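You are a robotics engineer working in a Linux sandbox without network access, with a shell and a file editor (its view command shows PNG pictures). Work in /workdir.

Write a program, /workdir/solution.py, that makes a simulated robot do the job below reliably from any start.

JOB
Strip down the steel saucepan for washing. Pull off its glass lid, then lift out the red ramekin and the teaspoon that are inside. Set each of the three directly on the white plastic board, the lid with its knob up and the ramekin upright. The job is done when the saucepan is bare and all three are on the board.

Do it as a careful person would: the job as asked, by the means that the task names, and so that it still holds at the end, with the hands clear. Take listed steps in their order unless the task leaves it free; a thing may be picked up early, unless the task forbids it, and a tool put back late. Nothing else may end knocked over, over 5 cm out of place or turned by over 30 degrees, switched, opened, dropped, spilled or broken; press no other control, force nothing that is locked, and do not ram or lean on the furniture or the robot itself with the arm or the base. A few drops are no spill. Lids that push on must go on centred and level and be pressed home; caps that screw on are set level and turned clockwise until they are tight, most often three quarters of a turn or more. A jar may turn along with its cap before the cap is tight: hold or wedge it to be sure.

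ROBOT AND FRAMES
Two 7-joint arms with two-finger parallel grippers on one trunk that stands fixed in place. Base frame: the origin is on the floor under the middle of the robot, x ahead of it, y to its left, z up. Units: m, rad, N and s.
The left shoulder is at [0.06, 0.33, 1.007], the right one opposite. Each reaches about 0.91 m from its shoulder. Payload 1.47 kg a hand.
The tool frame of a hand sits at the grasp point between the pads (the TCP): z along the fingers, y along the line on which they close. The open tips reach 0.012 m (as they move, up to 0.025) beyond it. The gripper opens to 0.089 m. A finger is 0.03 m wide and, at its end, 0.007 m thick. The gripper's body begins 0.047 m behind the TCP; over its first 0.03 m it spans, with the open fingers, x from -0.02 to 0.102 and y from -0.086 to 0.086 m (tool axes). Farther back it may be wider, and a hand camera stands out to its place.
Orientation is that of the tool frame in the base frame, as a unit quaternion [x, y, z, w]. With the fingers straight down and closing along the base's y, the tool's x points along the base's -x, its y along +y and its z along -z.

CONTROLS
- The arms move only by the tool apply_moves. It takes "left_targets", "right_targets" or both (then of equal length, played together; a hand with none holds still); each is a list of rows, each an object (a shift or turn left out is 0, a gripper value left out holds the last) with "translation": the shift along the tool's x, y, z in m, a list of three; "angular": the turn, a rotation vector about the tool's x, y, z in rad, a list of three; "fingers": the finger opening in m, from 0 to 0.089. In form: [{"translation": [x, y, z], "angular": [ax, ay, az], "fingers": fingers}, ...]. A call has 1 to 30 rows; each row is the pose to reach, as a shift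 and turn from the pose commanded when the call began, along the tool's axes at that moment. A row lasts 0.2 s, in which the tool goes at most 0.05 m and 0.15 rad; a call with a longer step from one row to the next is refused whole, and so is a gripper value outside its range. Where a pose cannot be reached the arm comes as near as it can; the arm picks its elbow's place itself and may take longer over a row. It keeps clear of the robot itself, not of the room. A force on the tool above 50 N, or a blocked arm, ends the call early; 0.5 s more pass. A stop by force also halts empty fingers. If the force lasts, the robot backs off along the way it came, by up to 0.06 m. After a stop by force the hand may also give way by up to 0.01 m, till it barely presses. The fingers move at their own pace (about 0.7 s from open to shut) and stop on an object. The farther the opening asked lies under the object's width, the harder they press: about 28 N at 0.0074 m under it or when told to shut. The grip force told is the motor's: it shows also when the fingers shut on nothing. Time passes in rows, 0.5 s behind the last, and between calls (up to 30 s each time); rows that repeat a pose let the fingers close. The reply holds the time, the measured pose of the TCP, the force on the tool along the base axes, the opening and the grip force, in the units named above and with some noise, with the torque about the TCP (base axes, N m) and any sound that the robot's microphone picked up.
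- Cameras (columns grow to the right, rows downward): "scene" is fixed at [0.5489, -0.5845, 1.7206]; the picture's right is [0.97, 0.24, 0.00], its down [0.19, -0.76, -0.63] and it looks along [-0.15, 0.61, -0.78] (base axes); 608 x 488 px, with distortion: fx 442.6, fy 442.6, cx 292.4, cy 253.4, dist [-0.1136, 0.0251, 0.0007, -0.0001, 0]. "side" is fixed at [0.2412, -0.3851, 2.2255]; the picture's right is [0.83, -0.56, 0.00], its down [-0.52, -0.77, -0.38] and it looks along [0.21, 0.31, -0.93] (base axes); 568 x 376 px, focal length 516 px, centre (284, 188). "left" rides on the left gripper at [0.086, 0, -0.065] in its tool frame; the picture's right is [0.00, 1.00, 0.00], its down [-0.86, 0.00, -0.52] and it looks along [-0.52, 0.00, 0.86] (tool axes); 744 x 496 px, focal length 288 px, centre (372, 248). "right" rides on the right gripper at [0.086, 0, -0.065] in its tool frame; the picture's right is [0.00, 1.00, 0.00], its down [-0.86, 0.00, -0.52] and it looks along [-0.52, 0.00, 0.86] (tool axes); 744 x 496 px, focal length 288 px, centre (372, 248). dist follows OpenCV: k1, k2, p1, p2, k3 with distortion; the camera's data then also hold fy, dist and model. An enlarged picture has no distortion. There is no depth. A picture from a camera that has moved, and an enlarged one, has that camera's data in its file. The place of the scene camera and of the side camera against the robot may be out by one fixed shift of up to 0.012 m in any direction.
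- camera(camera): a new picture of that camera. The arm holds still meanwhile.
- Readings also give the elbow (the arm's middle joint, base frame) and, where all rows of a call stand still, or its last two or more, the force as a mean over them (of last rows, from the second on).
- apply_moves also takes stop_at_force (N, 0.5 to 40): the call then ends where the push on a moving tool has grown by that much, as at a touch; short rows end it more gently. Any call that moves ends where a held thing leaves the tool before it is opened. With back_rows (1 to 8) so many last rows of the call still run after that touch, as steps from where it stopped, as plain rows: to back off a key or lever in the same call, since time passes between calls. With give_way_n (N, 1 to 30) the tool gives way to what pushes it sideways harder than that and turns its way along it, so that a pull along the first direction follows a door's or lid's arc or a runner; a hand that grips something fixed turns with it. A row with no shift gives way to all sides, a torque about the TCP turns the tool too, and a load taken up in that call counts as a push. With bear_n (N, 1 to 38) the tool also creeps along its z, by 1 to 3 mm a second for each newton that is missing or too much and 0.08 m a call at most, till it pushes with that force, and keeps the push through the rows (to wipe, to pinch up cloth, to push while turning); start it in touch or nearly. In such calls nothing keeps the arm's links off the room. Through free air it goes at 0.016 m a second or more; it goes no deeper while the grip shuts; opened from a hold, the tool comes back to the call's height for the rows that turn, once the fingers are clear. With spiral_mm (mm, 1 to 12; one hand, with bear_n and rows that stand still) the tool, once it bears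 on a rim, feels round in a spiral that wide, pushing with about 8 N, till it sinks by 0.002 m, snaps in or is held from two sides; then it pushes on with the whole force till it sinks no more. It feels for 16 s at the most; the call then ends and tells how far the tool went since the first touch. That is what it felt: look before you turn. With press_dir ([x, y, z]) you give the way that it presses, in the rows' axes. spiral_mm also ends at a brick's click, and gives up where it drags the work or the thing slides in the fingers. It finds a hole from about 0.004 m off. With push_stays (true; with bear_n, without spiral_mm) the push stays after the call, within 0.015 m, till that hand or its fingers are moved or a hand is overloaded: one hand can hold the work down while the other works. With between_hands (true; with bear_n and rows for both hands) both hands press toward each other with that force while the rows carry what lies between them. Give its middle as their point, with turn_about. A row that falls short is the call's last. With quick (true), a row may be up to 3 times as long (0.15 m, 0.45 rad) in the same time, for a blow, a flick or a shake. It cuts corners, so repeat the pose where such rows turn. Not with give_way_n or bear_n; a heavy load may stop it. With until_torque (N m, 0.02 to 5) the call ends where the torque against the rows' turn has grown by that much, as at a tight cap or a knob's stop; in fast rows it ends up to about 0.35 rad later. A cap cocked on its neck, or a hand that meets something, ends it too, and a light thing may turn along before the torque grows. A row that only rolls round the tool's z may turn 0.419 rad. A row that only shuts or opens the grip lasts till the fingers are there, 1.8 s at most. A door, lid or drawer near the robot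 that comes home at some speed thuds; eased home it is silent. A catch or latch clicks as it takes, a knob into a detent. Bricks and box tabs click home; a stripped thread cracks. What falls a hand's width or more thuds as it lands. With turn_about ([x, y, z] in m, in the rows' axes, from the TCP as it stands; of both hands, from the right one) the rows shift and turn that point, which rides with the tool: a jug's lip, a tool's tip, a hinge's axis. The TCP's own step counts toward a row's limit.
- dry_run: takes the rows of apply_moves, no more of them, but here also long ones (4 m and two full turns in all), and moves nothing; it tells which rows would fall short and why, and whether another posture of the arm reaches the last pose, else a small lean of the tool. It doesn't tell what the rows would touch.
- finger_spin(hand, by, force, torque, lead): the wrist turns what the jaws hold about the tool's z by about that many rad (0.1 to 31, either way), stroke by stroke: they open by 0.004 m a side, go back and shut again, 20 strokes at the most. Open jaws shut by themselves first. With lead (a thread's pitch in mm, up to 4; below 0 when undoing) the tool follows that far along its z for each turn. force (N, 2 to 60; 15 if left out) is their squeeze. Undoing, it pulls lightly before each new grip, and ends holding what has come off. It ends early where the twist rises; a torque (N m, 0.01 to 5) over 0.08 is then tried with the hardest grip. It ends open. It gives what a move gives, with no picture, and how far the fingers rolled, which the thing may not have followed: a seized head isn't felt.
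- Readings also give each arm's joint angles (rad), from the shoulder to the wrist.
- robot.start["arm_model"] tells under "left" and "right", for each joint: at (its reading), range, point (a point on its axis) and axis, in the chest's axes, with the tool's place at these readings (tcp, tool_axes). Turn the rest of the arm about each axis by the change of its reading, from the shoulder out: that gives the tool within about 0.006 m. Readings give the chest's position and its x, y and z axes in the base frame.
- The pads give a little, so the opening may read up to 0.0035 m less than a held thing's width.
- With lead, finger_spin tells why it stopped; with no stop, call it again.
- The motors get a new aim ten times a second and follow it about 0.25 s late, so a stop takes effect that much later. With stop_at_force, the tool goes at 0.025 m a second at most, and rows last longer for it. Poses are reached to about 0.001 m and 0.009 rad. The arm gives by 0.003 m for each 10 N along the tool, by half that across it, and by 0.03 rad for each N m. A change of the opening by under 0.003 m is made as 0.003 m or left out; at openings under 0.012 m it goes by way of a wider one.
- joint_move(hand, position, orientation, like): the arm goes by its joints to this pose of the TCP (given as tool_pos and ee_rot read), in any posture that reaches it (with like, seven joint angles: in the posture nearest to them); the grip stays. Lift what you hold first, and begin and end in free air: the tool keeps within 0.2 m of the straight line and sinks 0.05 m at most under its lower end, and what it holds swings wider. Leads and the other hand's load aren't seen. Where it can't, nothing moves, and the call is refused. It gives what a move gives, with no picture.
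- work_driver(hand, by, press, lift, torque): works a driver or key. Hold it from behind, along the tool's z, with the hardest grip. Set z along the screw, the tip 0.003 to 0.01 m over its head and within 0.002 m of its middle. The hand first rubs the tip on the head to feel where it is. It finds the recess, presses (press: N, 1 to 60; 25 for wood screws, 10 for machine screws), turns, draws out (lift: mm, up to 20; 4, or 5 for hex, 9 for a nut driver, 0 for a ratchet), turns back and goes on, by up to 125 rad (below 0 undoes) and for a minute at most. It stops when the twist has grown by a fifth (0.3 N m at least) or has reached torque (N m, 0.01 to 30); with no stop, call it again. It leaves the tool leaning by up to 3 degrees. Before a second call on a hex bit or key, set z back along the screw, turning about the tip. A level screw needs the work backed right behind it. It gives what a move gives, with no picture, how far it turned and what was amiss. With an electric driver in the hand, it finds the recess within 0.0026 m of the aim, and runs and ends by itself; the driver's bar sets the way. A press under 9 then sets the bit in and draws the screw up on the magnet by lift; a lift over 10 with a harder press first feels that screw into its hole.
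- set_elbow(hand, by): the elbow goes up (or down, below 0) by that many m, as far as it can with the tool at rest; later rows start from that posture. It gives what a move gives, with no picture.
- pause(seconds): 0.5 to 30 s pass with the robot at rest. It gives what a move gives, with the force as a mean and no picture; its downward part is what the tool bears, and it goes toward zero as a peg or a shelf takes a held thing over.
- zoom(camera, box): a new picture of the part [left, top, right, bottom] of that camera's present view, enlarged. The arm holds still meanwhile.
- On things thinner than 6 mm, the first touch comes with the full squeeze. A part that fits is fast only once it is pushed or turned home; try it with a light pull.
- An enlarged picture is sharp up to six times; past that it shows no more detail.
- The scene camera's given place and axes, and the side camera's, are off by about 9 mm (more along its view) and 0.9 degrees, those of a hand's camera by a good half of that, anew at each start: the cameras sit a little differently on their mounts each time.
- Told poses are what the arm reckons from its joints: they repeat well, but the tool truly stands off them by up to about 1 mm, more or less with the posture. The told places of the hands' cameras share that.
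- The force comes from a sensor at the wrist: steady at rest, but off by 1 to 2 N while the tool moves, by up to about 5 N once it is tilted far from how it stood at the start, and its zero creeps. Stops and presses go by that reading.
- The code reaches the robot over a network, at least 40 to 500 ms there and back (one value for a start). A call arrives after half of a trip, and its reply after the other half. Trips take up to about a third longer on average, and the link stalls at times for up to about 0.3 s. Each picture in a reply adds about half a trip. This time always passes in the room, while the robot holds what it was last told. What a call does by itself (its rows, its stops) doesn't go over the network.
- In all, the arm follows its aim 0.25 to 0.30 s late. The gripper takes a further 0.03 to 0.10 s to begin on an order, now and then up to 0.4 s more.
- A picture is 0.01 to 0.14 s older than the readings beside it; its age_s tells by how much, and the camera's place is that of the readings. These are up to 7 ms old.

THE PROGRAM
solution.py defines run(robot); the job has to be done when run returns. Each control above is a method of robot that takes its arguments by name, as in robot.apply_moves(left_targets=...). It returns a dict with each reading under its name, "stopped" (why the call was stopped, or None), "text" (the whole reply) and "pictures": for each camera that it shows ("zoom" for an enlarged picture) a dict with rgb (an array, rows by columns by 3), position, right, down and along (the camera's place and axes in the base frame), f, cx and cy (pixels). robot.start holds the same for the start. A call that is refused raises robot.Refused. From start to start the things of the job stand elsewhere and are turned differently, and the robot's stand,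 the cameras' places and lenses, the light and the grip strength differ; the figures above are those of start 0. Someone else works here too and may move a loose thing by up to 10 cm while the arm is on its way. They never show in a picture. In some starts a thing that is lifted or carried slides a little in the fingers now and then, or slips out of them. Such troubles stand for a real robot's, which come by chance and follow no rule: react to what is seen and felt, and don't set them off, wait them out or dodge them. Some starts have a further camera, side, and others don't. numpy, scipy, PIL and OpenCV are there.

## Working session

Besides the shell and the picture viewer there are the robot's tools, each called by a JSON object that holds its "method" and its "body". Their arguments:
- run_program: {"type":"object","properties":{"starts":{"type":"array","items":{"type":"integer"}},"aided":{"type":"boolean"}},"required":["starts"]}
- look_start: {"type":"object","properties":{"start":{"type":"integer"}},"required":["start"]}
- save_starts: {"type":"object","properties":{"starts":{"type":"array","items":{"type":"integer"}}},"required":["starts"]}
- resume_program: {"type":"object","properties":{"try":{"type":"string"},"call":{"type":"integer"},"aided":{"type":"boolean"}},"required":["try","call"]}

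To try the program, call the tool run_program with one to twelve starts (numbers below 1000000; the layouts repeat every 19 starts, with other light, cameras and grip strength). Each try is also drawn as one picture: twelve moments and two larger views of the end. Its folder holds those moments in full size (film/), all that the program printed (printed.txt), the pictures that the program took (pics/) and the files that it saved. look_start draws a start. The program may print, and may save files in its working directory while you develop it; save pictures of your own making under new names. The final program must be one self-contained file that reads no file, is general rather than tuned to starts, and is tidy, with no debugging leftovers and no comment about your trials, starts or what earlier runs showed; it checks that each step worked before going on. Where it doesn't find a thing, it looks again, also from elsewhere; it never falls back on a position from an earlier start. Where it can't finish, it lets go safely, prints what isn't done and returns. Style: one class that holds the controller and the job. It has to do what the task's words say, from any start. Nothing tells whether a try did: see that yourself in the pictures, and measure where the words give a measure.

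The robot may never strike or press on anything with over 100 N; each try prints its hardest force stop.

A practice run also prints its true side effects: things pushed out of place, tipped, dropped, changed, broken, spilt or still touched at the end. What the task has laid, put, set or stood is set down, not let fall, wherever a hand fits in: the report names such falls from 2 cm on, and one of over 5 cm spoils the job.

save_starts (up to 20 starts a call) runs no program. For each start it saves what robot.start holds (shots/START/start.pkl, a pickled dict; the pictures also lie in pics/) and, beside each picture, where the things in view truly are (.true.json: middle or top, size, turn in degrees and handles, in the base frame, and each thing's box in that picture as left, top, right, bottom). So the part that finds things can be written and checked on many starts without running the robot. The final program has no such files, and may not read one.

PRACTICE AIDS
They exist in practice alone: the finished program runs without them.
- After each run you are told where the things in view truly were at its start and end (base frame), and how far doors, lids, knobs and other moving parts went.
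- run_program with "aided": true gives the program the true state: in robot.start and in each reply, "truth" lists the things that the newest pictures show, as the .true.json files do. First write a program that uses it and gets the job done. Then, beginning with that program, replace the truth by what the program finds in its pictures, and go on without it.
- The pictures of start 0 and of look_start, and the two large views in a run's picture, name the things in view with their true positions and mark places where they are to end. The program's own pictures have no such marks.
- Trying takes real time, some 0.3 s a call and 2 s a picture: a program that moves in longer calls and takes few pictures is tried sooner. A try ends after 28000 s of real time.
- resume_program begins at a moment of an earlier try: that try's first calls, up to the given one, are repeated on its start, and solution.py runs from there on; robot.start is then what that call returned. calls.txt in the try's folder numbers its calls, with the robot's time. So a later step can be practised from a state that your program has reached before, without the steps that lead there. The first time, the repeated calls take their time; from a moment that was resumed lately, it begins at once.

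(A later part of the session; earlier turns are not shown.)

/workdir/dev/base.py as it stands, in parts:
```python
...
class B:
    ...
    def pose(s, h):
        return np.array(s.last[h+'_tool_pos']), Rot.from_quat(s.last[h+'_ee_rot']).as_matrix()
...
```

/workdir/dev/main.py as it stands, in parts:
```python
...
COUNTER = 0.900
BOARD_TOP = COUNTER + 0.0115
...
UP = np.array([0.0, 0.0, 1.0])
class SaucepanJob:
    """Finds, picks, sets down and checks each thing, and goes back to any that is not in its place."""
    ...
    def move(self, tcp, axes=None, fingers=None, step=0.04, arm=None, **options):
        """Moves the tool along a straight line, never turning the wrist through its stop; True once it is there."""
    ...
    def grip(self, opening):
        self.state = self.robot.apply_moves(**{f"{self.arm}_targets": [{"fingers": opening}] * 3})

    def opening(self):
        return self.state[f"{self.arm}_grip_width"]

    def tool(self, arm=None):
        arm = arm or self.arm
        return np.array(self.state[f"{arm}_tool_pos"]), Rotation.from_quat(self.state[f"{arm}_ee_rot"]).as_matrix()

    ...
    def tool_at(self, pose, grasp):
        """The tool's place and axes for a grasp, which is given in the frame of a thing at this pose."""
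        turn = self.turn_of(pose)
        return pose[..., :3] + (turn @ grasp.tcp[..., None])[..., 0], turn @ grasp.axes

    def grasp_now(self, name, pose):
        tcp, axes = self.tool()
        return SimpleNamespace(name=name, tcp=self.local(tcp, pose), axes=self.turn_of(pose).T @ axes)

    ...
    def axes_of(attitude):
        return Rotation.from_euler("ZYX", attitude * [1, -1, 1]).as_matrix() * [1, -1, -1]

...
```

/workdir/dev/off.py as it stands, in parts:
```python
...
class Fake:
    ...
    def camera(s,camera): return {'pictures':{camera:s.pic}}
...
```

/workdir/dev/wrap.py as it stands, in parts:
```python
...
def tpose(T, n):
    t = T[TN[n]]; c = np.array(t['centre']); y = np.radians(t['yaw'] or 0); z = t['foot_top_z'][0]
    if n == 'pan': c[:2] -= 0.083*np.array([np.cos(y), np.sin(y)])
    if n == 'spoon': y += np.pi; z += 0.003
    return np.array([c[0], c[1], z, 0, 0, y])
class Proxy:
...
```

View /tmp/s.png

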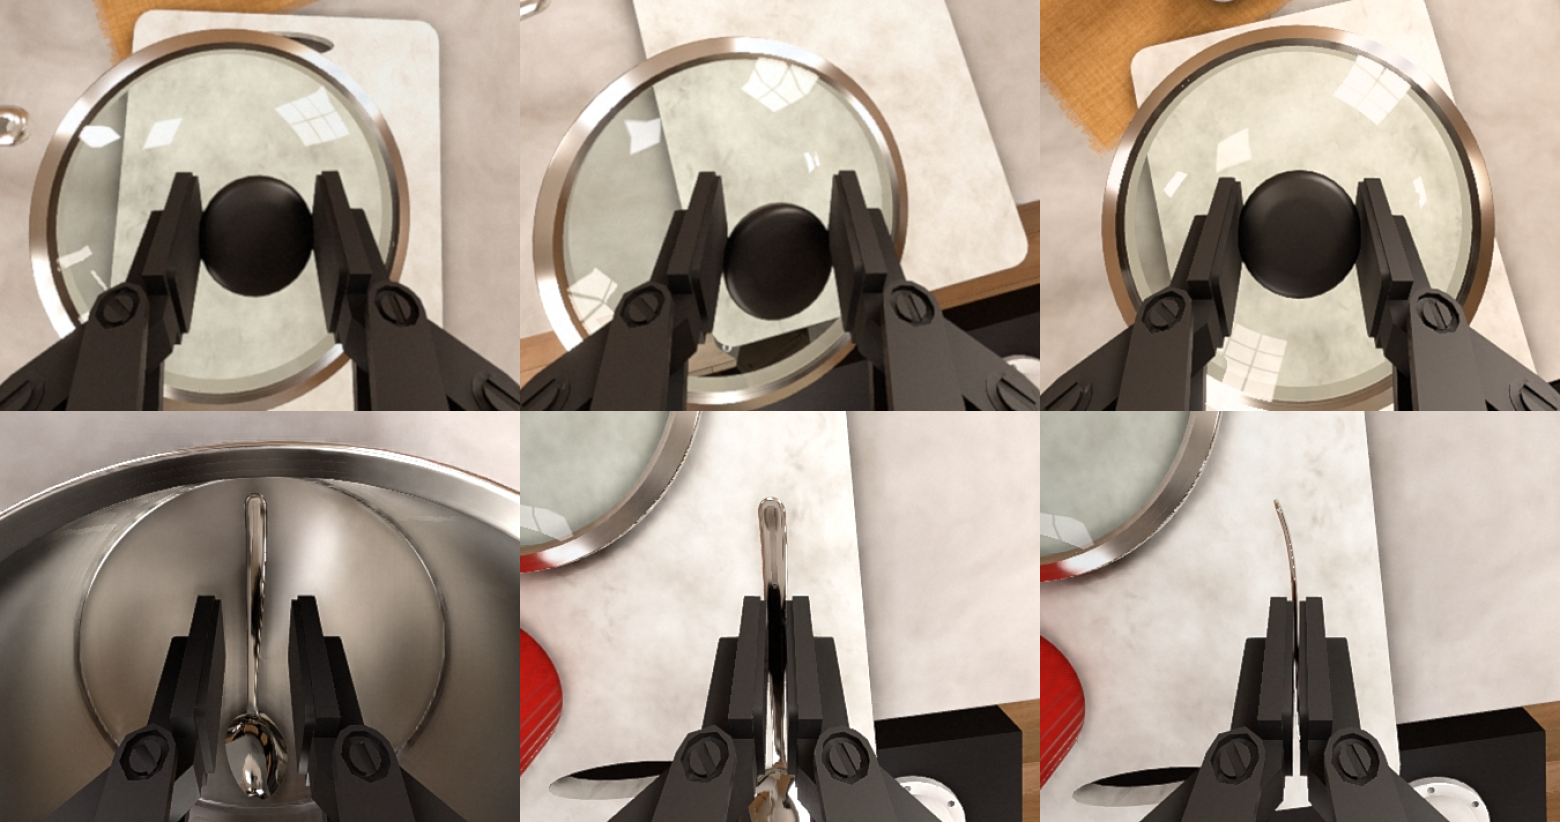

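```bash
cd /workdir && for s in 3 9 12 15; do grep -B9 -m1 "pick failed spoon" runs/009_start$s/log.txt | grep -v "snap\|EVENT" | cut -c1-130 | head -6 | grep "follow\|row"; done
cat > dev/e5.py <<'E'
def run(robot):
    p = Proxy(robot); j = SaucepanJob(p); D = np.radians
    def truth():
        p.camera(camera='left'); return p.truth['teaspoon']
    def pick(head, lean, roll, shift, floor):
        t = truth(); pose = tpose(p.truth, 'spoon'); pose[2] = floor
        ax = j.axes_of(D([head, lean, roll])); g = SimpleNamespace(tcp=np.array([shift, 0, 0.008])-0.024*ax[:, 2], axes=ax)
        tcp, axes = j.tool_at(pose, g)
        j.move([*tcp[:2], max(j.tool()[0][2], tcp[2]+0.04)], axes, fingers=0.022); j.move(tcp+0.015*UP, axes); j.move(tcp-0.012*UP, step=0.002, stop_at_force=3); j.grip(0)
        j.held = j.grasp_now('spoon', pose); w = [j.opening()]
        j.move(j.tool()[0]+0.035*UP, step=0.02); return w
    def put(spot):
        tcp, axes = j.tool_at(spot, j.held); j.move(tcp+0.03*UP, axes); j.move(tcp-0.015*UP, step=0.002, stop_at_force=3); j.grip(0.026); j.move(j.tool()[0]+0.06*UP, fingers=0.05)
    spot = np.array([0.45, 0.45, COUNTER, 0, 0, D(90)])
    pick(0, 20, 0, 0.016, BOARD_TOP); j.move(j.tool()[0]+0.1*UP); tcp, axes = j.tool_at(spot, j.held); j.move(tcp+0.14*UP, axes); put(spot)
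    for head, lean, shift in ((0, 20, 0.016), (0, 12, 0.016), (0, 12, 0.002), (0, 20, 0.0), (180, 12, 0.0), (180, 12, 0.01), (180, 20, 0.004), (180, 20, 0.018), (180, 12, 0.03)):
        for roll in (0, 14):
            if truth()['tilt'] > 30: print('flipped on the counter')
            w = pick(head, lean, roll, shift, COUNTER); T = [truth()['tilt']]
            c, ax = j.tool()
            for k in range(3):
                j.move(c+[0.04, 0.04, 0], step=0.03); j.move(c+[-0.04, -0.04, 0], step=0.03); p.pause(seconds=4)
            w.append(j.opening()); t = truth(); T.append(t['tilt'])
            put(spot); print(head, lean, shift, roll, 'w', w, 'tilt', T, 'ext', round(t['foot_top_z'][1]-t['foot_top_z'][0], 3), 'after', truth()['tilt'])
E
cat dev/main.py dev/wrap.py dev/e5.py > solution.py
```

```text
  99.8 #59 follow spoon True match 0.74 [0.5322 0.2436 0.905  0.     0.     1.6125] err [-1 -4  0]
 108.1 #63 follow spoon False match 0.10 [0.5322 0.2436 0.905  0.     0.     1.6125] err 
  99.5 #59 follow spoon True match 0.61 [0.5325 0.2944 0.905  0.     0.     1.613 ] err [-1 -4  0]
 107.6 #63 follow spoon False match 0.09 [0.5325 0.2944 0.905  0.     0.     1.613 ] err 
 121.5 #59 follow spoon True match 0.70 [0.4789 0.245  0.905  0.     0.     1.6525] err [-4 -3  0]
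 131.1 #63 follow spoon False match 0.05 [0.4789 0.245  0.905  0.     0.     1.6525] err 
 107.2 #59 follow spoon True match 0.51 [0.5835 0.1964 0.905  0.     0.     1.6199] err [ 1 -2  0]
 115.8 #63 follow spoon False match 0.08 [0.5835 0.1964 0.905  0.     0.     1.6199] err 
```

{"method": "resume_program", "body": {"try": "008_start1", "call": 80, "aided": true}}

```text
start 1: the program ran to its end; ended at 976 s after 427 calls; force stops 0; side effects: none; picture: runs/010_start1/film.png
truly, at the start (base frame, m): saucepan lid middle [0.513, 0.25, 1.015], turned -90.0 degrees; plastic board middle [0.452, -0.179, 0.906], turned 177.0 degrees; ramekin middle [0.538, 0.25, 0.928], turned -90.0 degrees; teaspoon middle [0.483, 0.248, 0.912], turned -89.0 degrees; wire clamp bow middle [0.742, -0.067, 1.021], slid to 0.0015 (shut 0.0, open 0.009); wooden jar lid middle [0.75, -0.1, 1.021], turned to -0.0 degrees (shut 0.0, open 125.0); wire clamp lever middle [0.741, -0.063, 0.982], turned to -0.0 degrees (shut 0.0, open 155.0); heap of mustard middle [0.695, -0.156, 0.927]; little mustard dish middle [0.695, -0.157, 0.918], turned -92.0 degrees; saucepan middle [0.513, 0.167, 0.949], turned -90.0 degrees; clip-top mustard jar middle [0.75, -0.099, 0.957], turned -76.0 degrees
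truly, at the end (base frame, m): saucepan lid middle [0.496, -0.165, 0.941], turned -97.0 degrees; plastic board middle [0.452, -0.179, 0.906], turned 177.0 degrees; ramekin middle [0.353, -0.107, 0.934], turned -104.0 degrees; teaspoon middle [0.45, 0.45, 0.907], turned -90.0 degrees; cutlery drawer middle [0.506, 0.377, 0.768], slid to 0.0 (shut 0.0, open 0.34); saucepan middle [0.513, 0.167, 0.949], turned -90.0 degrees; red checked tea towel middle [0.79, 0.556, 0.901], its own corners [[0.552, 0.624, 0.901], [0.555, 0.619, 0.903], [1.011, 0.64, 0.903], [1.014, 0.642, 0.901]], 54% lying open
truly, parts that move: wire clamp bow slides from 0 (shut) to 9 (open) mm: 1.5 at the start, 1.5 to 1.5 on the way, 1.5 at the end; wooden jar lid turns from 0 (shut) to 125 (open) degrees: -0 at the start, -0 to -0 on the way, -0 at the end; wire clamp lever turns from 0 (shut) to 155 (open) degrees: -0 at the start, -0 to -0 on the way, -0 at the end; cutlery drawer slides from 0 (shut) to 340 (open) mm: 0 at the start, 0 to 0 on the way, 0 at the end; utensil drawer slides from 0 (shut) to 340 (open) mm: 0 at the start, 0 to 0 on the way, 0 at the end; hob power key slides from 0 (shut) to 2 (open) mm: -0 at the start, -0 to -0 on the way, -0 at the end; wire clamp loop turns from 0 (shut) to 235 (open) degrees: -0.5 at the start, -0.5 to -0.5 on the way, -0.5 at the end
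0 20 0.016 0 w [0.0068, 0.0068] tilt [12, 12] ext 0.021 after 5
0 20 0.016 14 w [0.0064, 0.0064] tilt [6, 6] ext 0.019 after 13
0 12 0.016 0 w [0.0072, 0.0032] tilt [86, 87] ext 0.038 after 5
0 12 0.016 14 w [0.0064, 0.0064] tilt [4, 4] ext 0.018 after 0
0 12 0.002 0 w [0.0068, 0.0068] tilt [0, 0] ext 0.015 after 0
0 12 0.002 14 w [0.006, 0.006] tilt [10, 10] ext 0.022 after 13
0 20 0.0 0 w [0.0064, 0.0064] tilt [6, 6] ext 0.018 after 0
0 20 0.0 14 w [0.0056, 0.0056] tilt [13, 13] ext 0.021 after 13
180 12 0.0 0 w [0.0068, 0.0068] tilt [9, 10] ext 0.021 after 13
180 12 0.0 14 w [0.0032, 0.0032] tilt [75, 73] ext 0.042 after 13
180 12 0.01 0 w [0.0076, 0.0076] tilt [6, 6] ext 0.018 after 13
180 12 0.01 14 w [0.0028, 0.0028] tilt [73, 73] ext 0.042 after 5
180 20 0.004 0 w [0.0072, 0.0072] tilt [5, 5] ext 0.017 after 5
180 20 0.004 14 w [0.0072, 0.0072] tilt [3, 3] ext 0.017 after 5
180 20 0.018 0 w [0.008, 0.0076] tilt [4, 3] ext 0.017 after 5
180 20 0.018 14 w [0.0, 0.0] tilt [18, 18] ext 0.023 after 5
180 12 0.03 0 w [0.0088, 0.0088] tilt [5, 4] ext 0.017 after 5
180 12 0.03 14 w [0.0, 0.0] tilt [5, 5] ext 0.016 after 18
```

```bash
cd /workdir && cat dev/main.py
```

```text
"""Strips a saucepan for washing: its lid, the ramekin and the teaspoon go onto the plastic board.

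Things are found by fitting their outlines to pictures of the hand camera. A thing's pose is
[x, y, z, roll, pitch, yaw] of the middle of its underside. A hand's attitude is [heading, lean, roll]:
the fingers point down and lean toward the heading, which is the side that the camera is on.
Lengths are in m, angles in rad and forces in N.
"""
from types import SimpleNamespace

import cv2
import numpy as np
from scipy.spatial.transform import Rotation

ORDER = ("lid", "ramekin", "spoon")
ROUNDS = 16

COUNTER = 0.900
BOARD_TOP = COUNTER + 0.0115
BOARD_HALF = np.array([0.19, 0.13])
PAN_FLOOR = COUNTER + 0.005
PAN_TOP = COUNTER + 0.094
PAN_INSIDE, PAN_OUTSIDE = 0.083, 0.089
LID_SEAT = COUNTER + 0.086
CARRY_HEIGHT = PAN_TOP + 0.025
HOVER_HEIGHT = PAN_TOP + 0.066
TRAVEL_HEIGHT = PAN_TOP + 0.135

SHOULDERS = {"left": np.array([0.06, 0.33, 1.007]), "right": np.array([0.06, -0.33, 1.007])}
ARM_SPAN, WRIST_LENGTH, WRIST_OFFSET = 0.649, 0.2467, 0.076
WRIST_TURN = np.radians(130)
OPEN, EMPTY, FINGERTIP = 0.089, 0.001, 0.024
CAMERA_PLACE = np.array([0.086, 0.0, -0.065])
CAMERA_AXES = np.array([[0.0, 1.0, 0.0], [-0.8547, 0.0, -0.5192], [-0.5192, 0.0, 0.8547]])
CAMERA_TILT = np.radians(31)
OPEN_FINGER_EDGES = np.array([
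    [(0.016, 0.0509, -0.004), (0.016, 0.0509, 0.008)], [(0.015, 0.05, 0.011), (0.015, 0.047, 0.011)],
    [(0.011, 0.0444, 0.011), (-0.011, 0.0444, 0.011)], [(-0.015, 0.0444, 0.007), (-0.015, 0.0444, -0.022)]])
UP = np.array([0.0, 0.0, 1.0])


class SaucepanJob:
    """Finds, picks, sets down and checks each thing, and goes back to any that is not in its place."""

    def __init__(self, robot):
        self.robot, self.state, self.arm = robot, robot.start, "left"
        self.models = self.describe_things()
        self.mounts = {arm: SimpleNamespace(place=CAMERA_PLACE, axes=CAMERA_AXES, match=0.0) for arm in SHOULDERS}
        self.poses, self.hints, self.done = {}, {}, set()
        self.litter, self.blocked = np.empty((0, 3)), np.empty((0, 3))
        self.held = None
        self.random = np.random.default_rng(0)

    # ---- The job

    def run(self):
        try:
            self.park("right")
            self.locate("pan")
            self.hints.update({name: self.poses["pan"][:2] for name in ORDER})
            name = self.next_thing()
            for _ in range(ROUNDS):
                if name is None:
                    break
                if self.pick(name):
                    self.place(name)
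                name = self.next_thing()
        except (RuntimeError, self.robot.Refused) as trouble:
            print(f"Cannot go on: {trouble}.")
        self.let_go()
        missing = [name for name in ORDER if name not in self.done]
        print(f"Not done, not seen on the board: {', '.join(missing)}." if missing
              else "Done: the saucepan is bare, and lid, ramekin and teaspoon are on the board.")

    def next_thing(self):
        """Looks over the board and returns the first thing that is not yet in its place, or None."""
        view = self.locate("board")
        self.done = {name for name in ORDER if name in self.poses and self.on_board(self.poses[name])
                     and self.detect(view, name, self.hints[name], 0.05) and self.is_set(name)}
        self.note_litter(view)
        for name in ORDER:
            if name not in self.done:
                self.locate(name)
                if not self.is_set(name):
                    return name
                self.done.add(name)
        return None

    def is_set(self, name):
        """Whether the thing stands level on the board, wholly within its edges and apart from the others."""
        pose, board = self.poses[name], self.poses["board"]
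        discs = self.discs(name, pose)
        within = BOARD_HALF - np.abs(self.local(discs[:, :3], board)[:, :2]) - discs[:, 3:]
        apart = [self.gaps(discs, self.discs(other, self.poses[other])).min()
                 for other in ORDER[:ORDER.index(name)] if other in self.poses]
        return (within.min() > 0 and min(apart, default=0) > -0.002
                and abs(pose[2] - BOARD_TOP) < 0.012 and np.hypot(*pose[3:5]) < 0.15)

    def pick(self, name):
        """Takes the thing up to carrying height; False if it has to be looked for and tried again."""
        self.choose_arm(name)
        model, grasp = self.models[name], self.plan_grasp(name, self.arm)
        if self.approach(name, grasp):
            self.grip(0.0)
            if model.widths[0] < self.opening() < model.widths[1]:
                self.held = self.grasp_now(name, self.poses[name])
                tcp = self.tool()[0]
                self.move(tcp + UP * max(0.03, CARRY_HEIGHT - self.poses[name][2]), step=0.02)
                return self.still_held(name)
            self.grip(model.opening)
        self.withdraw()
        return False

    def approach(self, name, grasp):
        """Brings the fingers round the thing, looking again from above it and from just short of it."""
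        model, planned = self.models[name], self.poses[name]
        tcp, axes = self.tool_at(planned, grasp)
        if not self.move([*tcp[:2], max(HOVER_HEIGHT, tcp[2] + 0.06)], axes):
            return False
        for rise in (model.last_look, 0.0):
            seen = self.detect(self.snap(), name, planned[:2], 0.11) if rise else self.follow(self.snap(), name)
            if not seen or np.linalg.norm(self.poses[name][:2] - planned[:2]) > 0.01:
                return False
            tcp, axes = self.tool_at(self.poses[name], grasp)
            if self.opening() > model.opening + 0.005:
                self.move([*tcp[:2], self.tool()[0][2]], axes, fingers=model.opening)
                self.grip(model.opening)
            if rise == 0.0 and model.touch_down:
                self.move([*tcp[:2], self.tool()[0][2]], axes)
                return abs(self.lower(tcp - 0.012 * UP, step=0.002)[2] - tcp[2]) < 0.007
            if np.linalg.norm(self.lower(tcp + rise * UP, axes) - tcp - rise * UP) > 0.005:
                return False
        return True

    def place(self, name):
        """Carries the held thing to a free spot of the board and opens only once the board bears it."""
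        for _ in range(5):
            spot = self.plan_spot(name, self.held, self.arm)[1]
            outcome = self.set_down(name, spot)
            if not self.still_held(name):
                return
            if outcome:
                self.poses[name], self.hints[name] = spot, spot[:2]
                self.release(name)
                return
            self.move(self.tool()[0] + UP * max(0.0, CARRY_HEIGHT - self.held_pose()[2]), step=0.02)
            if not self.still_held(name):
                return
            self.locate("board")
        raise RuntimeError(f"the board offers no place for the {name}")

    def set_down(self, name, spot):
        """Lowers the held thing onto the spot; False if the board has moved or something else is met."""
        board = self.poses["board"]
        tcp, axes = self.tool_at(spot, self.held)
        if not self.move(tcp + UP * (CARRY_HEIGHT - BOARD_TOP), axes, step=0.025):
            return False
        for rise in (0.035, -0.02):
            view = self.snap()
            self.measure_hold(view, name)
            if not self.follow(view, "board") or np.abs((self.poses["board"] - board) * [1, 1, 0, 0, 0, 0.15]).max() > 0.008:
                return False
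            tcp, axes = self.tool_at(spot, self.held)
            if rise < 0 and not self.move([*tcp[:2], self.tool()[0][2]], axes):
                return False
            height = self.lower(tcp + rise * UP, axes, step=0.005 if rise > 0 else 0.002)[2] - tcp[2]
            if self.opening() < EMPTY:
                return False
            if height > max(rise + 0.005, 0.015):
                self.blocked = np.vstack([self.blocked, spot[:3]])
                return False
        return height > -0.008

    def still_held(self, name):
        """Checks the grip; a thing that has slipped out is to be looked for under the hand."""
        if self.opening() < self.models[name].widths[0]:
            self.grip(0.0)
        if self.opening() > EMPTY:
            return True
        self.hints[name], self.held = self.held_pose()[:2], None
        self.poses.pop(name)
        self.withdraw()
        return False

    def release(self, name):
        self.grip(self.models[name].opening + 0.004)
        self.held = None
        self.withdraw()

    def let_go(self):
        """Puts back whatever is still held where it was taken from, and leaves the hand high and clear."""
        try:
            if self.held is not None:
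                name = self.held.name
                tcp, axes = self.tool_at(self.poses[name], self.held)
                self.move(self.tool()[0] + UP * max(0.0, CARRY_HEIGHT - self.held_pose()[2]), step=0.02)
                self.move([*tcp[:2], max(self.tool()[0][2], tcp[2] + 0.03)], axes, step=0.025)
                self.lower([*self.tool()[0][:2], COUNTER], step=0.003)
                self.release(name)
            self.withdraw()
        except self.robot.Refused as refusal:
            print(f"The hand could not be cleared: {refusal}.")

    # ---- Planning

    def choose_arm(self, name):
        """Keeps to the arm nearest the thing unless only the other one reaches both it and the board."""
        def margin(arm):
            grasp = self.plan_grasp(name, arm)
            return min(grasp.reach, self.plan_spot(name, grasp, arm)[0])

        arm = self.nearest_arm(self.poses[name])
        if margin(arm) < 0.008:
            arm = max(SHOULDERS, key=margin)
        if arm != self.arm:
            self.park(self.arm)
            self.arm = arm
            self.locate(name)

    def plan_grasp(self, name, arm):
        """Picks among random grasps the one that best keeps clear of obstacles and within reach."""
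        model, count = self.models[name], 3000
        spread = self.random.uniform(-1, 1, (count, 3)) * self.random.uniform(0, 1, (count, 1))
        lean, roll, shift = (model.grasp + spread * model.grasp_spread).T
        side = self.random.choice([-1, 1], count)
        heading = np.pi * (side < 0) if model.lengthwise else self.random.uniform(-np.pi, np.pi, count)
        across = np.c_[-np.sin(heading), np.cos(heading), np.zeros(count)]
        contact = model.grasp_height * UP + shift[:, None] * ([1, 0, 0] if model.lengthwise else side[:, None] * across)
        axes = self.axes_of(np.c_[heading, lean, roll])
        grasps = SimpleNamespace(tcp=contact - model.grasp_depth * axes[..., 2], axes=axes)
        tcp, tool = self.tool_at(self.poses[name], grasps)
        inside = np.linalg.norm(self.poses[name][:2] - self.poses["pan"][:2]) < PAN_INSIDE - 0.02
        reach = self.reach(arm, np.c_[tcp[:, :2], tcp[:, 2] + max(0.06, CARRY_HEIGHT - self.poses[name][2])], tool)
        clearance = self.clearance(tcp, tool, model.opening, self.obstacles(name), inside)
        cost = (np.exp(-reach / 0.008) + np.exp(-clearance / 0.003) + 0.15 * (spread ** 2).sum(1)
                + 0.02 * self.wrist_turn(arm, tcp, tool) ** 2)
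        best = cost.argmin()
        return SimpleNamespace(name=name, tcp=grasps.tcp[best], axes=axes[best], reach=reach[best], clearance=clearance[best])

    def plan_spot(self, name, grasp, arm):
        """Lays out all things still to come on the board; returns this one's reach margin and pose."""
        board, cell = self.poses["board"], 0.002
        later = [other for other in ORDER if other != name and other not in self.done]
        obstacles = self.obstacles(name, later)
        room = self.free_room(obstacles, cell)
        carriers = [(name, grasp, arm)] + [(other, self.usual_grasp(other), self.nearest_arm(self.poses["pan"])) for other in later]

        def judge(layouts):
            cost, laid, results = 0, [], []
            for (thing, hold, carrier), part in zip(carriers, np.moveaxis(layouts, 1, 0)):
                poses = np.c_[self.placed(part * [1, 1, 0], board)[:, :2], np.full((len(part), 3), [BOARD_TOP, 0, 0]), part[:, 2]]
                discs = self.discs(thing, poses)
                cells = (self.local(discs[..., :3], board)[..., :2] + BOARD_HALF) / cell
                tcp, axes = self.tool_at(poses, hold)
                reach = self.reach(carrier, tcp + UP * (CARRY_HEIGHT - BOARD_TOP), axes)
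                margins = [self.sample(room, cells) - discs[..., 3], reach[:, None]]
                margins += [self.gaps(discs, others).reshape(len(part), -1) for others in laid]
                if thing == name:
                    margins.append(2 * self.clearance(tcp, axes, self.models[name].opening, obstacles)[:, None])
                cost = cost + np.exp(-np.hstack(margins) / 0.008).sum(1) + 0.005 * self.wrist_turn(carrier, tcp, axes) ** 2
                laid.append(discs)
                results.append((reach, poses))
            return cost, *results[0]

        layouts = self.random.uniform(-1, 1, (4000, len(carriers), 3)) * [*(BOARD_HALF - 0.03), np.pi]
        for spread in (0.04, 0.03, 0.02, 0.02, 0.01, 0.01, 0.005, 0.005, 0.002):
            best = layouts[judge(layouts)[0].argsort()[:50]]
            noise = self.random.normal(size=(1000, len(carriers), 3)) * (self.random.random((1000, len(carriers), 1)) < 0.7)
            layouts = np.vstack([best, best.repeat(20, 0) + noise * spread * [1, 1, 20]])
        cost, reach, poses = judge(layouts)
        return reach[cost.argmin()], poses[cost.argmin()]

    def usual_grasp(self, name):
        model = self.models[name]
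        axes = self.axes_of(np.array([0.0, *model.grasp[:2]]))
        return SimpleNamespace(tcp=model.grasp_height * UP - model.grasp_depth * axes[:, 2], axes=axes)

    def free_room(self, obstacles, cell):
        """Map over the board of the distance to its edges, a hanging hole at either end and what lies on it."""
        x, y = np.meshgrid(*[np.arange(-half, half + cell / 2, cell) for half in BOARD_HALF])
        room = np.minimum(BOARD_HALF[0] - np.abs(x), BOARD_HALF[1] - np.abs(y))
        room = np.minimum(room, np.hypot(np.abs(x) - 0.16, np.maximum(np.abs(y) - 0.025, 0)) - 0.005)
        strays = np.vstack([self.litter, self.blocked])
        for disc in np.vstack([obstacles, np.c_[strays, np.full(len(strays), 0.015)]]):
            centre = self.local(disc[:3], self.poses["board"])
            room = np.minimum(room, np.hypot(x - centre[0], y - centre[1]) - disc[3])
        return room.astype(np.float32)

    def obstacles(self, *apart):
        """Upright discs [x, y, top, radius] of the saucepan (first) and of the things seen, but for those named."""
        apart = np.hstack(apart)
        return np.vstack([self.discs(name, self.poses[name]) for name in ("pan", *ORDER) if name in self.poses and name not in apart])

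    def clearance(self, tcp, axes, opening, obstacles, in_pan=False):
< truncated lines 295-494 >
..._[normals.real, normals.imag] / len(cells))
            responses.append(cv2.matchTemplate(field, stamp, cv2.TM_CCORR))
        return np.array(responses)

    def fit(self, view, model, pose, slack, reaches=(5, 3, 2, 2)):
        """Slides an outline onto the picture's edges; slack is the spread allowed to each value of the pose.

        Returns the pose and, of the worst part of the outline that is in view, the share that lies on an edge.
        """
        points, tangents = np.vstack([edge.points for edge in model.edges]), np.vstack([edge.tangents for edge in model.edges])
        parts = np.concatenate([np.full(len(edge.points), index) for index, edge in enumerate(model.edges)])
        signed = np.array([edge.signed for edge in model.edges])[parts]
        image = cv2.GaussianBlur(getattr(view, model.channel), (0, 0), 0.8)
        first, slack = pose, np.array(slack, float)
        for reach in reaches:
            pixels = self.project(view, self.placed(points, pose))
            along, across = self.directions(view, self.placed(points, pose), tangents @ self.turn_of(pose).T)
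            steps = np.arange(-reach, reach + 0.01, 0.25)
            probes = pixels[:, None] + steps[:, None] * across[:, None]
            slope = sum(self.sample(image, probes + (k * along + 0.75 * across)[:, None])
                        - self.sample(image, probes + (k * along - 0.75 * across)[:, None]) for k in (-1.5, 0, 1.5)) / 4.5
            slope = np.where(signed[:, None], slope, np.abs(slope))
            peak = (slope * np.exp(-0.5 * (steps / (1.5 * reach)) ** 2)).argmax(1)
            offset, strength = steps[peak], slope[np.arange(len(peak)), peak].clip(0)
            seen = self.visible(view, probes).all(1)
            trust = seen * strength ** 2 / (strength ** 2 + 9)
            jacobian = np.stack([((self.project(view, self.placed(points, pose + 1e-3 * change)) - pixels) * across).sum(1) * 1e3
                                 for change in np.diag(slack)], 1)
            drift, step = (pose - first) / np.maximum(slack, 1e-9), np.zeros(6)
            for width in (reach, reach / 2, max(1.0, reach / 4), max(0.8, reach / 6)):
                weighted = jacobian.T * trust / (1 + ((offset - jacobian @ step) / width) ** 2) ** 2
                step = np.linalg.solve(weighted @ jacobian + np.eye(6), weighted @ offset - drift)
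            pose = pose + step * slack
        good = trust * (np.abs(offset - jacobian @ step) < 1.3)
        shares = [good[part].sum() / seen[part].sum() for part in (parts == index for index in range(len(model.edges)))
                  if seen[part].mean() > 0.2]
        return pose, min(shares, default=0.0)

    def directions(self, view, points, tangents):
        """Unit vectors in the picture along an outline and out of it."""
        along = self.project(view, points + 1e-4 * tangents) - self.project(view, points)
        along /= np.linalg.norm(along, axis=1)[:, None] + 1e-9
        return along, along[:, ::-1] * [-1, 1]

    def hide(self, view, points):
        hull = cv2.convexHull(self.project(view, points).clip(-5000, 5000).astype(np.int32))
        cv2.fillConvexPoly(view.clear, hull, 0)
        cv2.polylines(view.clear, [hull], True, 0, 9)

    def visible(self, view, pixels):
        return self.sample(view.clear, pixels, cv2.BORDER_CONSTANT) > 0

    @staticmethod
    def project(view, points):
        local = (points - view.position) @ view.axes.T
        return local[..., :2] / np.maximum(local[..., 2:], 1e-3) * view.focal + view.centre

    @staticmethod
    def sample(image, pixels, border=cv2.BORDER_REPLICATE):
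        return cv2.remap(image, pixels.clip(-1e4, 1e4).astype(np.float32), None, cv2.INTER_LINEAR, borderMode=border)

    # ---- Moving

    def look(self, spot, height):
        """Aims the hand's camera at a spot of the counter from as nearly above it as the arm allows."""
        heading = self.bearing(self.arm, spot)
        for back in np.arange(0.03, 0.7, 0.02):
            if self.held is None:
                axes = self.axes_of(np.array([heading, CAMERA_TILT + 0.6 * np.arctan2(back - 0.03, height), 0]))
            else:
                axes = self.axes_of(np.array([heading, *self.attitude_of(self.tool()[1])[1:]]))
            tcp = np.r_[spot - back * np.array([np.cos(heading), np.sin(heading)]), COUNTER + height] - axes @ CAMERA_PLACE
            if self.reach(self.arm, tcp, axes) > 0.02:
                break
        if self.held is None:
            self.travel(self.arm, tcp, axes)
            if self.opening() < OPEN - 0.002:
                self.grip(OPEN)
        else:
            self.move(tcp, axes, step=0.025)
        return self.snap()

    def park(self, arm):
        side = np.sign(SHOULDERS[arm][1])
        self.travel(arm, SHOULDERS[arm] + [0.27, 0.25 * side, 0.24], self.axes_of(np.array([0.0, CAMERA_TILT, 0.0])))

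    def travel(self, arm, tcp, axes):
        """Takes an empty hand through free air, ending with the elbow up and the wrist unwound."""
        side = np.sign(SHOULDERS[arm][1])
        posture = [-side * self.bearing(arm, tcp), 0.0, 0.0, 1.9, 0.0, 1.0, side * self.wrist_turn(arm, tcp, axes)]
        try:
            self.state = self.robot.joint_move(hand=arm, position=tcp.tolist(), like=[float(angle) for angle in posture],
                                               orientation=Rotation.from_matrix(axes).as_quat().tolist())
        except self.robot.Refused:
            self.move(tcp, axes, arm=arm)

    def withdraw(self):
        """Takes the empty hand straight up out of its work, then up and back to travelling height."""
        tcp = self.tool()[0]
        if tcp[2] < TRAVEL_HEIGHT - 0.03:
            self.move([*tcp[:2], max(HOVER_HEIGHT, tcp[2] + 0.03)], step=0.02)
            self.move([*(tcp + 0.08 * (SHOULDERS[self.arm] - tcp))[:2], TRAVEL_HEIGHT])

    def lower(self, tcp, axes=None, step=0.005):
        """Goes toward a point until the hand touches something, and returns where it came to rest."""
        for _ in range(3):
            before = self.tool()[0]
            self.move(tcp, axes, step=step, stop_at_force=3.5)
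            if not self.state["stopped"] or np.linalg.norm(self.tool()[0] - before) < 0.004 or self.opening() < EMPTY:
                break
        return self.tool()[0]

    def move(self, tcp, axes=None, fingers=None, step=0.04, arm=None, **options):
        """Moves the tool along a straight line, never turning the wrist through its stop; True once it is there."""
        arm, tcp = arm or self.arm, np.array(tcp, float)
        start, start_axes = self.tool(arm)
        axes = start_axes if axes is None else axes
        attitude = self.attitude_of(start_axes)
        change = self.attitude_of(axes) - attitude
        change[0] = (self.wrist_turn(arm, tcp, axes) + self.bearing(arm, tcp)
                     - self.wrist_turn(arm, start, start_axes) - self.bearing(arm, start))
        count = int(max(np.linalg.norm(tcp - start) / step, np.linalg.norm(change) / 0.1)) + 1
        shares = np.arange(1, count + 1) / count
        for chunk in np.split(shares, range(30, count, 30)):
            here, frame = self.tool(arm)
            rows = [{"translation": ((start + share * (tcp - start) - here) @ frame).tolist(),
                     "angular": Rotation.from_matrix(frame.T @ self.axes_of(attitude + share * change)).as_rotvec().tolist(),
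                     **({} if fingers is None else {"fingers": fingers})} for share in chunk]
            self.state = self.robot.apply_moves(**{f"{arm}_targets": rows}, **options)
            here, frame = self.tool(arm)
            if self.state["stopped"] or np.linalg.norm(start + chunk[-1] * (tcp - start) - here) > 0.012:
                return False
        return Rotation.from_matrix(frame.T @ axes).magnitude() < 0.06

    def grip(self, opening):
        self.state = self.robot.apply_moves(**{f"{self.arm}_targets": [{"fingers": opening}] * 3})

    def opening(self):
        return self.state[f"{self.arm}_grip_width"]

    def tool(self, arm=None):
        arm = arm or self.arm
        return np.array(self.state[f"{arm}_tool_pos"]), Rotation.from_quat(self.state[f"{arm}_ee_rot"]).as_matrix()

    # ---- Geometry

    def tool_at(self, pose, grasp):
        """The tool's place and axes for a grasp, which is given in the frame of a thing at this pose."""
        turn = self.turn_of(pose)
        return pose[..., :3] + (turn @ grasp.tcp[..., None])[..., 0], turn @ grasp.axes

    def grasp_now(self, name, pose):
        tcp, axes = self.tool()
        return SimpleNamespace(name=name, tcp=self.local(tcp, pose), axes=self.turn_of(pose).T @ axes)

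    def held_pose(self):
        tcp, axes = self.tool()
        turn = axes @ self.held.axes.T
        return np.r_[tcp - turn @ self.held.tcp, Rotation.from_matrix(turn).as_euler("xyz")]

    def discs(self, name, pose):
        """The upright discs [x, y, top, radius] that cover a thing at one pose or at many."""
        discs = self.models[name].discs
        tops = self.placed(discs[:, :3], pose)
        return np.concatenate([tops, np.broadcast_to(discs[:, 3:], tops.shape[:-1] + (1,))], -1)

    def shell(self, name, pose, which=slice(None)):
        """Points whose hull holds the thing, or some of its discs."""
        return self.placed(np.vstack([self.oval(radius, radius, z, 16, x).points
                                      for x, _, top, radius in self.models[name].discs[which] for z in (0, top)]), pose)

    @staticmethod
    def gaps(discs, others):
        offsets = discs[..., :, None, :] - others[..., None, :, :]
        return np.hypot(offsets[..., 0], offsets[..., 1]) - discs[..., :, None, 3] - others[..., None, :, 3]

    def placed(self, points, pose):
        turned = points @ np.swapaxes(self.turn_of(pose), -1, -2)
        return turned + (pose[:3] if pose.ndim == 1 else pose[:, None, :3])

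    def local(self, points, pose):
        return (points - pose[:3]) @ self.turn_of(pose)

    @staticmethod
    def turn_of(pose):
        return Rotation.from_euler("xyz", pose[..., 3:]).as_matrix()

    @staticmethod
    def axes_of(attitude):
        return Rotation.from_euler("ZYX", attitude * [1, -1, 1]).as_matrix() * [1, -1, -1]

    @staticmethod
    def attitude_of(axes):
        return Rotation.from_matrix(axes * [1, -1, -1]).as_euler("ZYX") * [1, -1, 1]

    # ---- Models of the things

    def describe_things(self):
        """Outline, search settings, covering discs and way of grasping of each thing, in its own frame.

        A grasp is [lean, roll, shift]; the shift runs along a lengthwise thing, or out to the wall of a round one.
        """
        sides = [[(-0.175, 0.13), (0.175, 0.13)], [(0.19, 0.115), (0.19, -0.115)],
                 [(0.175, -0.13), (-0.175, -0.13)], [(-0.19, -0.115), (-0.19, 0.115)]]
        return {
            "board": SimpleNamespace(
                edges=[self.lines([[(*a, 0.011), (*b, 0.011)] for a, b in sides], 0.008, signed=True)], channel="grey",
                cell=0.004, turns=np.radians(np.arange(0, 180, 3)), bases=[COUNTER], slack=[0.02, 0.02, 0, 0, 0, 0.1],
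                least_score=0.5, least_match=0.5, look_height=0.37),
            "pan": SimpleNamespace(
                edges=[self.oval(0.0885, 0.0885, 0.092, 90), self.oval(0.0835, 0.0835, 0.087, 90), self.oval(0.082, 0.082, 0.006, 90),
                       self.lines([[(0.11, 0.009 * side, 0.09), (0.21, 0.012 * side, 0.09)] for side in (-1, 1)], 0.005)],
                channel="grey", cell=0.003, turns=np.radians(np.arange(0, 360, 4)), bases=[COUNTER],
                slack=[0.01, 0.01, 0, 0, 0, 0.1], least_score=0.4, least_match=0.1, look_height=0.35,
                discs=np.array([(0, 0, PAN_TOP - COUNTER, PAN_OUTSIDE)] + [(x, 0, 0.097, 0.016) for x in np.arange(0.1, 0.25, 0.02)])),
            "lid": SimpleNamespace(
                edges=[self.oval(0.0895, 0.0895, 0.012, 90), self.oval(0.0203, 0.0203, 0.055, 48, signed=True)], channel="grey",
                cell=0.002, turns=np.zeros(1), bases=[LID_SEAT, COUNTER + 0.045, PAN_FLOOR], slack=[0.01, 0.01, 0.01, 0.05, 0.05, 0],
                least_score=0.5, least_match=0.45, look_height=0.35, discs=np.array([(0, 0, 0.035, 0.09), (0, 0, 0.059, 0.022)]),
                lengthwise=False, grasp=np.array([0.66, 0, 0]), grasp_spread=np.array([0.04, 0, 0]), grasp_height=0.054,
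                grasp_depth=0.011, opening=0.07, widths=(0.02, 0.05), last_look=0.035, touch_down=False),
            "ramekin": SimpleNamespace(
                edges=[self.oval(0.0425, 0.0425, 0.046, 72, signed=True)], channel="red",
                cell=0.0012, turns=np.zeros(1), bases=[PAN_FLOOR], slack=[0.01, 0.01, 0.01, 0.03, 0.03, 0],
                least_score=0.55, least_match=0.6, look_height=0.32, discs=np.array([(0, 0, 0.046, 0.045)]),
                lengthwise=False, grasp=np.array([0.31, 0, 0.04]), grasp_spread=np.array([0.06, 0.15, 0]), grasp_height=0.028,
                grasp_depth=FINGERTIP, opening=0.02, widths=(0.003, 0.016), last_look=0.035, touch_down=False),
            "spoon": SimpleNamespace(
                edges=[self.lines([[(-0.018, 0.0022 * side, 0.008), (0.066, 0.0043 * side, 0.008)] for side in (-1, 1)], 0.003),
                       self.oval(0.0235, 0.014, 0.009, 48, x=-0.046)], channel="grey",
                cell=0.0015, turns=np.radians(np.arange(0, 360, 4)), bases=[PAN_FLOOR], slack=[0.01, 0.01, 0, 0, 0, 0.1],
                least_score=0.45, least_match=0.25, look_height=0.32,
                discs=np.array([(-0.047, 0, 0.015, 0.022), (-0.01, 0, 0.012, 0.01), (0.025, 0, 0.012, 0.01), (0.062, 0, 0.012, 0.008)]),
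                lengthwise=True, grasp=np.array([0.38, 0, 0.018]), grasp_spread=np.array([0.2, 0.35, 0.028]), grasp_height=0.008,
                grasp_depth=FINGERTIP, opening=0.022, widths=(0.0015, 0.015), last_look=0.025, touch_down=True)}

    @staticmethod
    def lines(ends, spacing, signed=False):
        """Points along straight edges. A signed edge is one whose sides differ in a known way."""
        points, tangents = [], []
        for a, b in np.array(ends, float):
            count = max(2, round(np.linalg.norm(b - a) / spacing))
            points += list(a + (b - a) * (np.arange(count)[:, None] + 0.5) / count)
            tangents += [(b - a) / np.linalg.norm(b - a)] * count
        return SimpleNamespace(points=np.array(points), tangents=np.array(tangents), signed=signed, round=False)

    @staticmethod
    def oval(rx, ry, z, count, x=0.0, signed=False):
        angles = np.linspace(0, 2 * np.pi, count, endpoint=False)
        tangents = np.c_[-rx * np.sin(angles), ry * np.cos(angles), np.zeros(count)]
        return SimpleNamespace(points=np.c_[x + rx * np.cos(angles), ry * np.sin(angles), np.full(count, z)],
                               tangents=tangents / np.linalg.norm(tangents, axis=1)[:, None], signed=signed, round=rx == ry and x == 0)


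def run(robot):
    SaucepanJob(robot).run()
```

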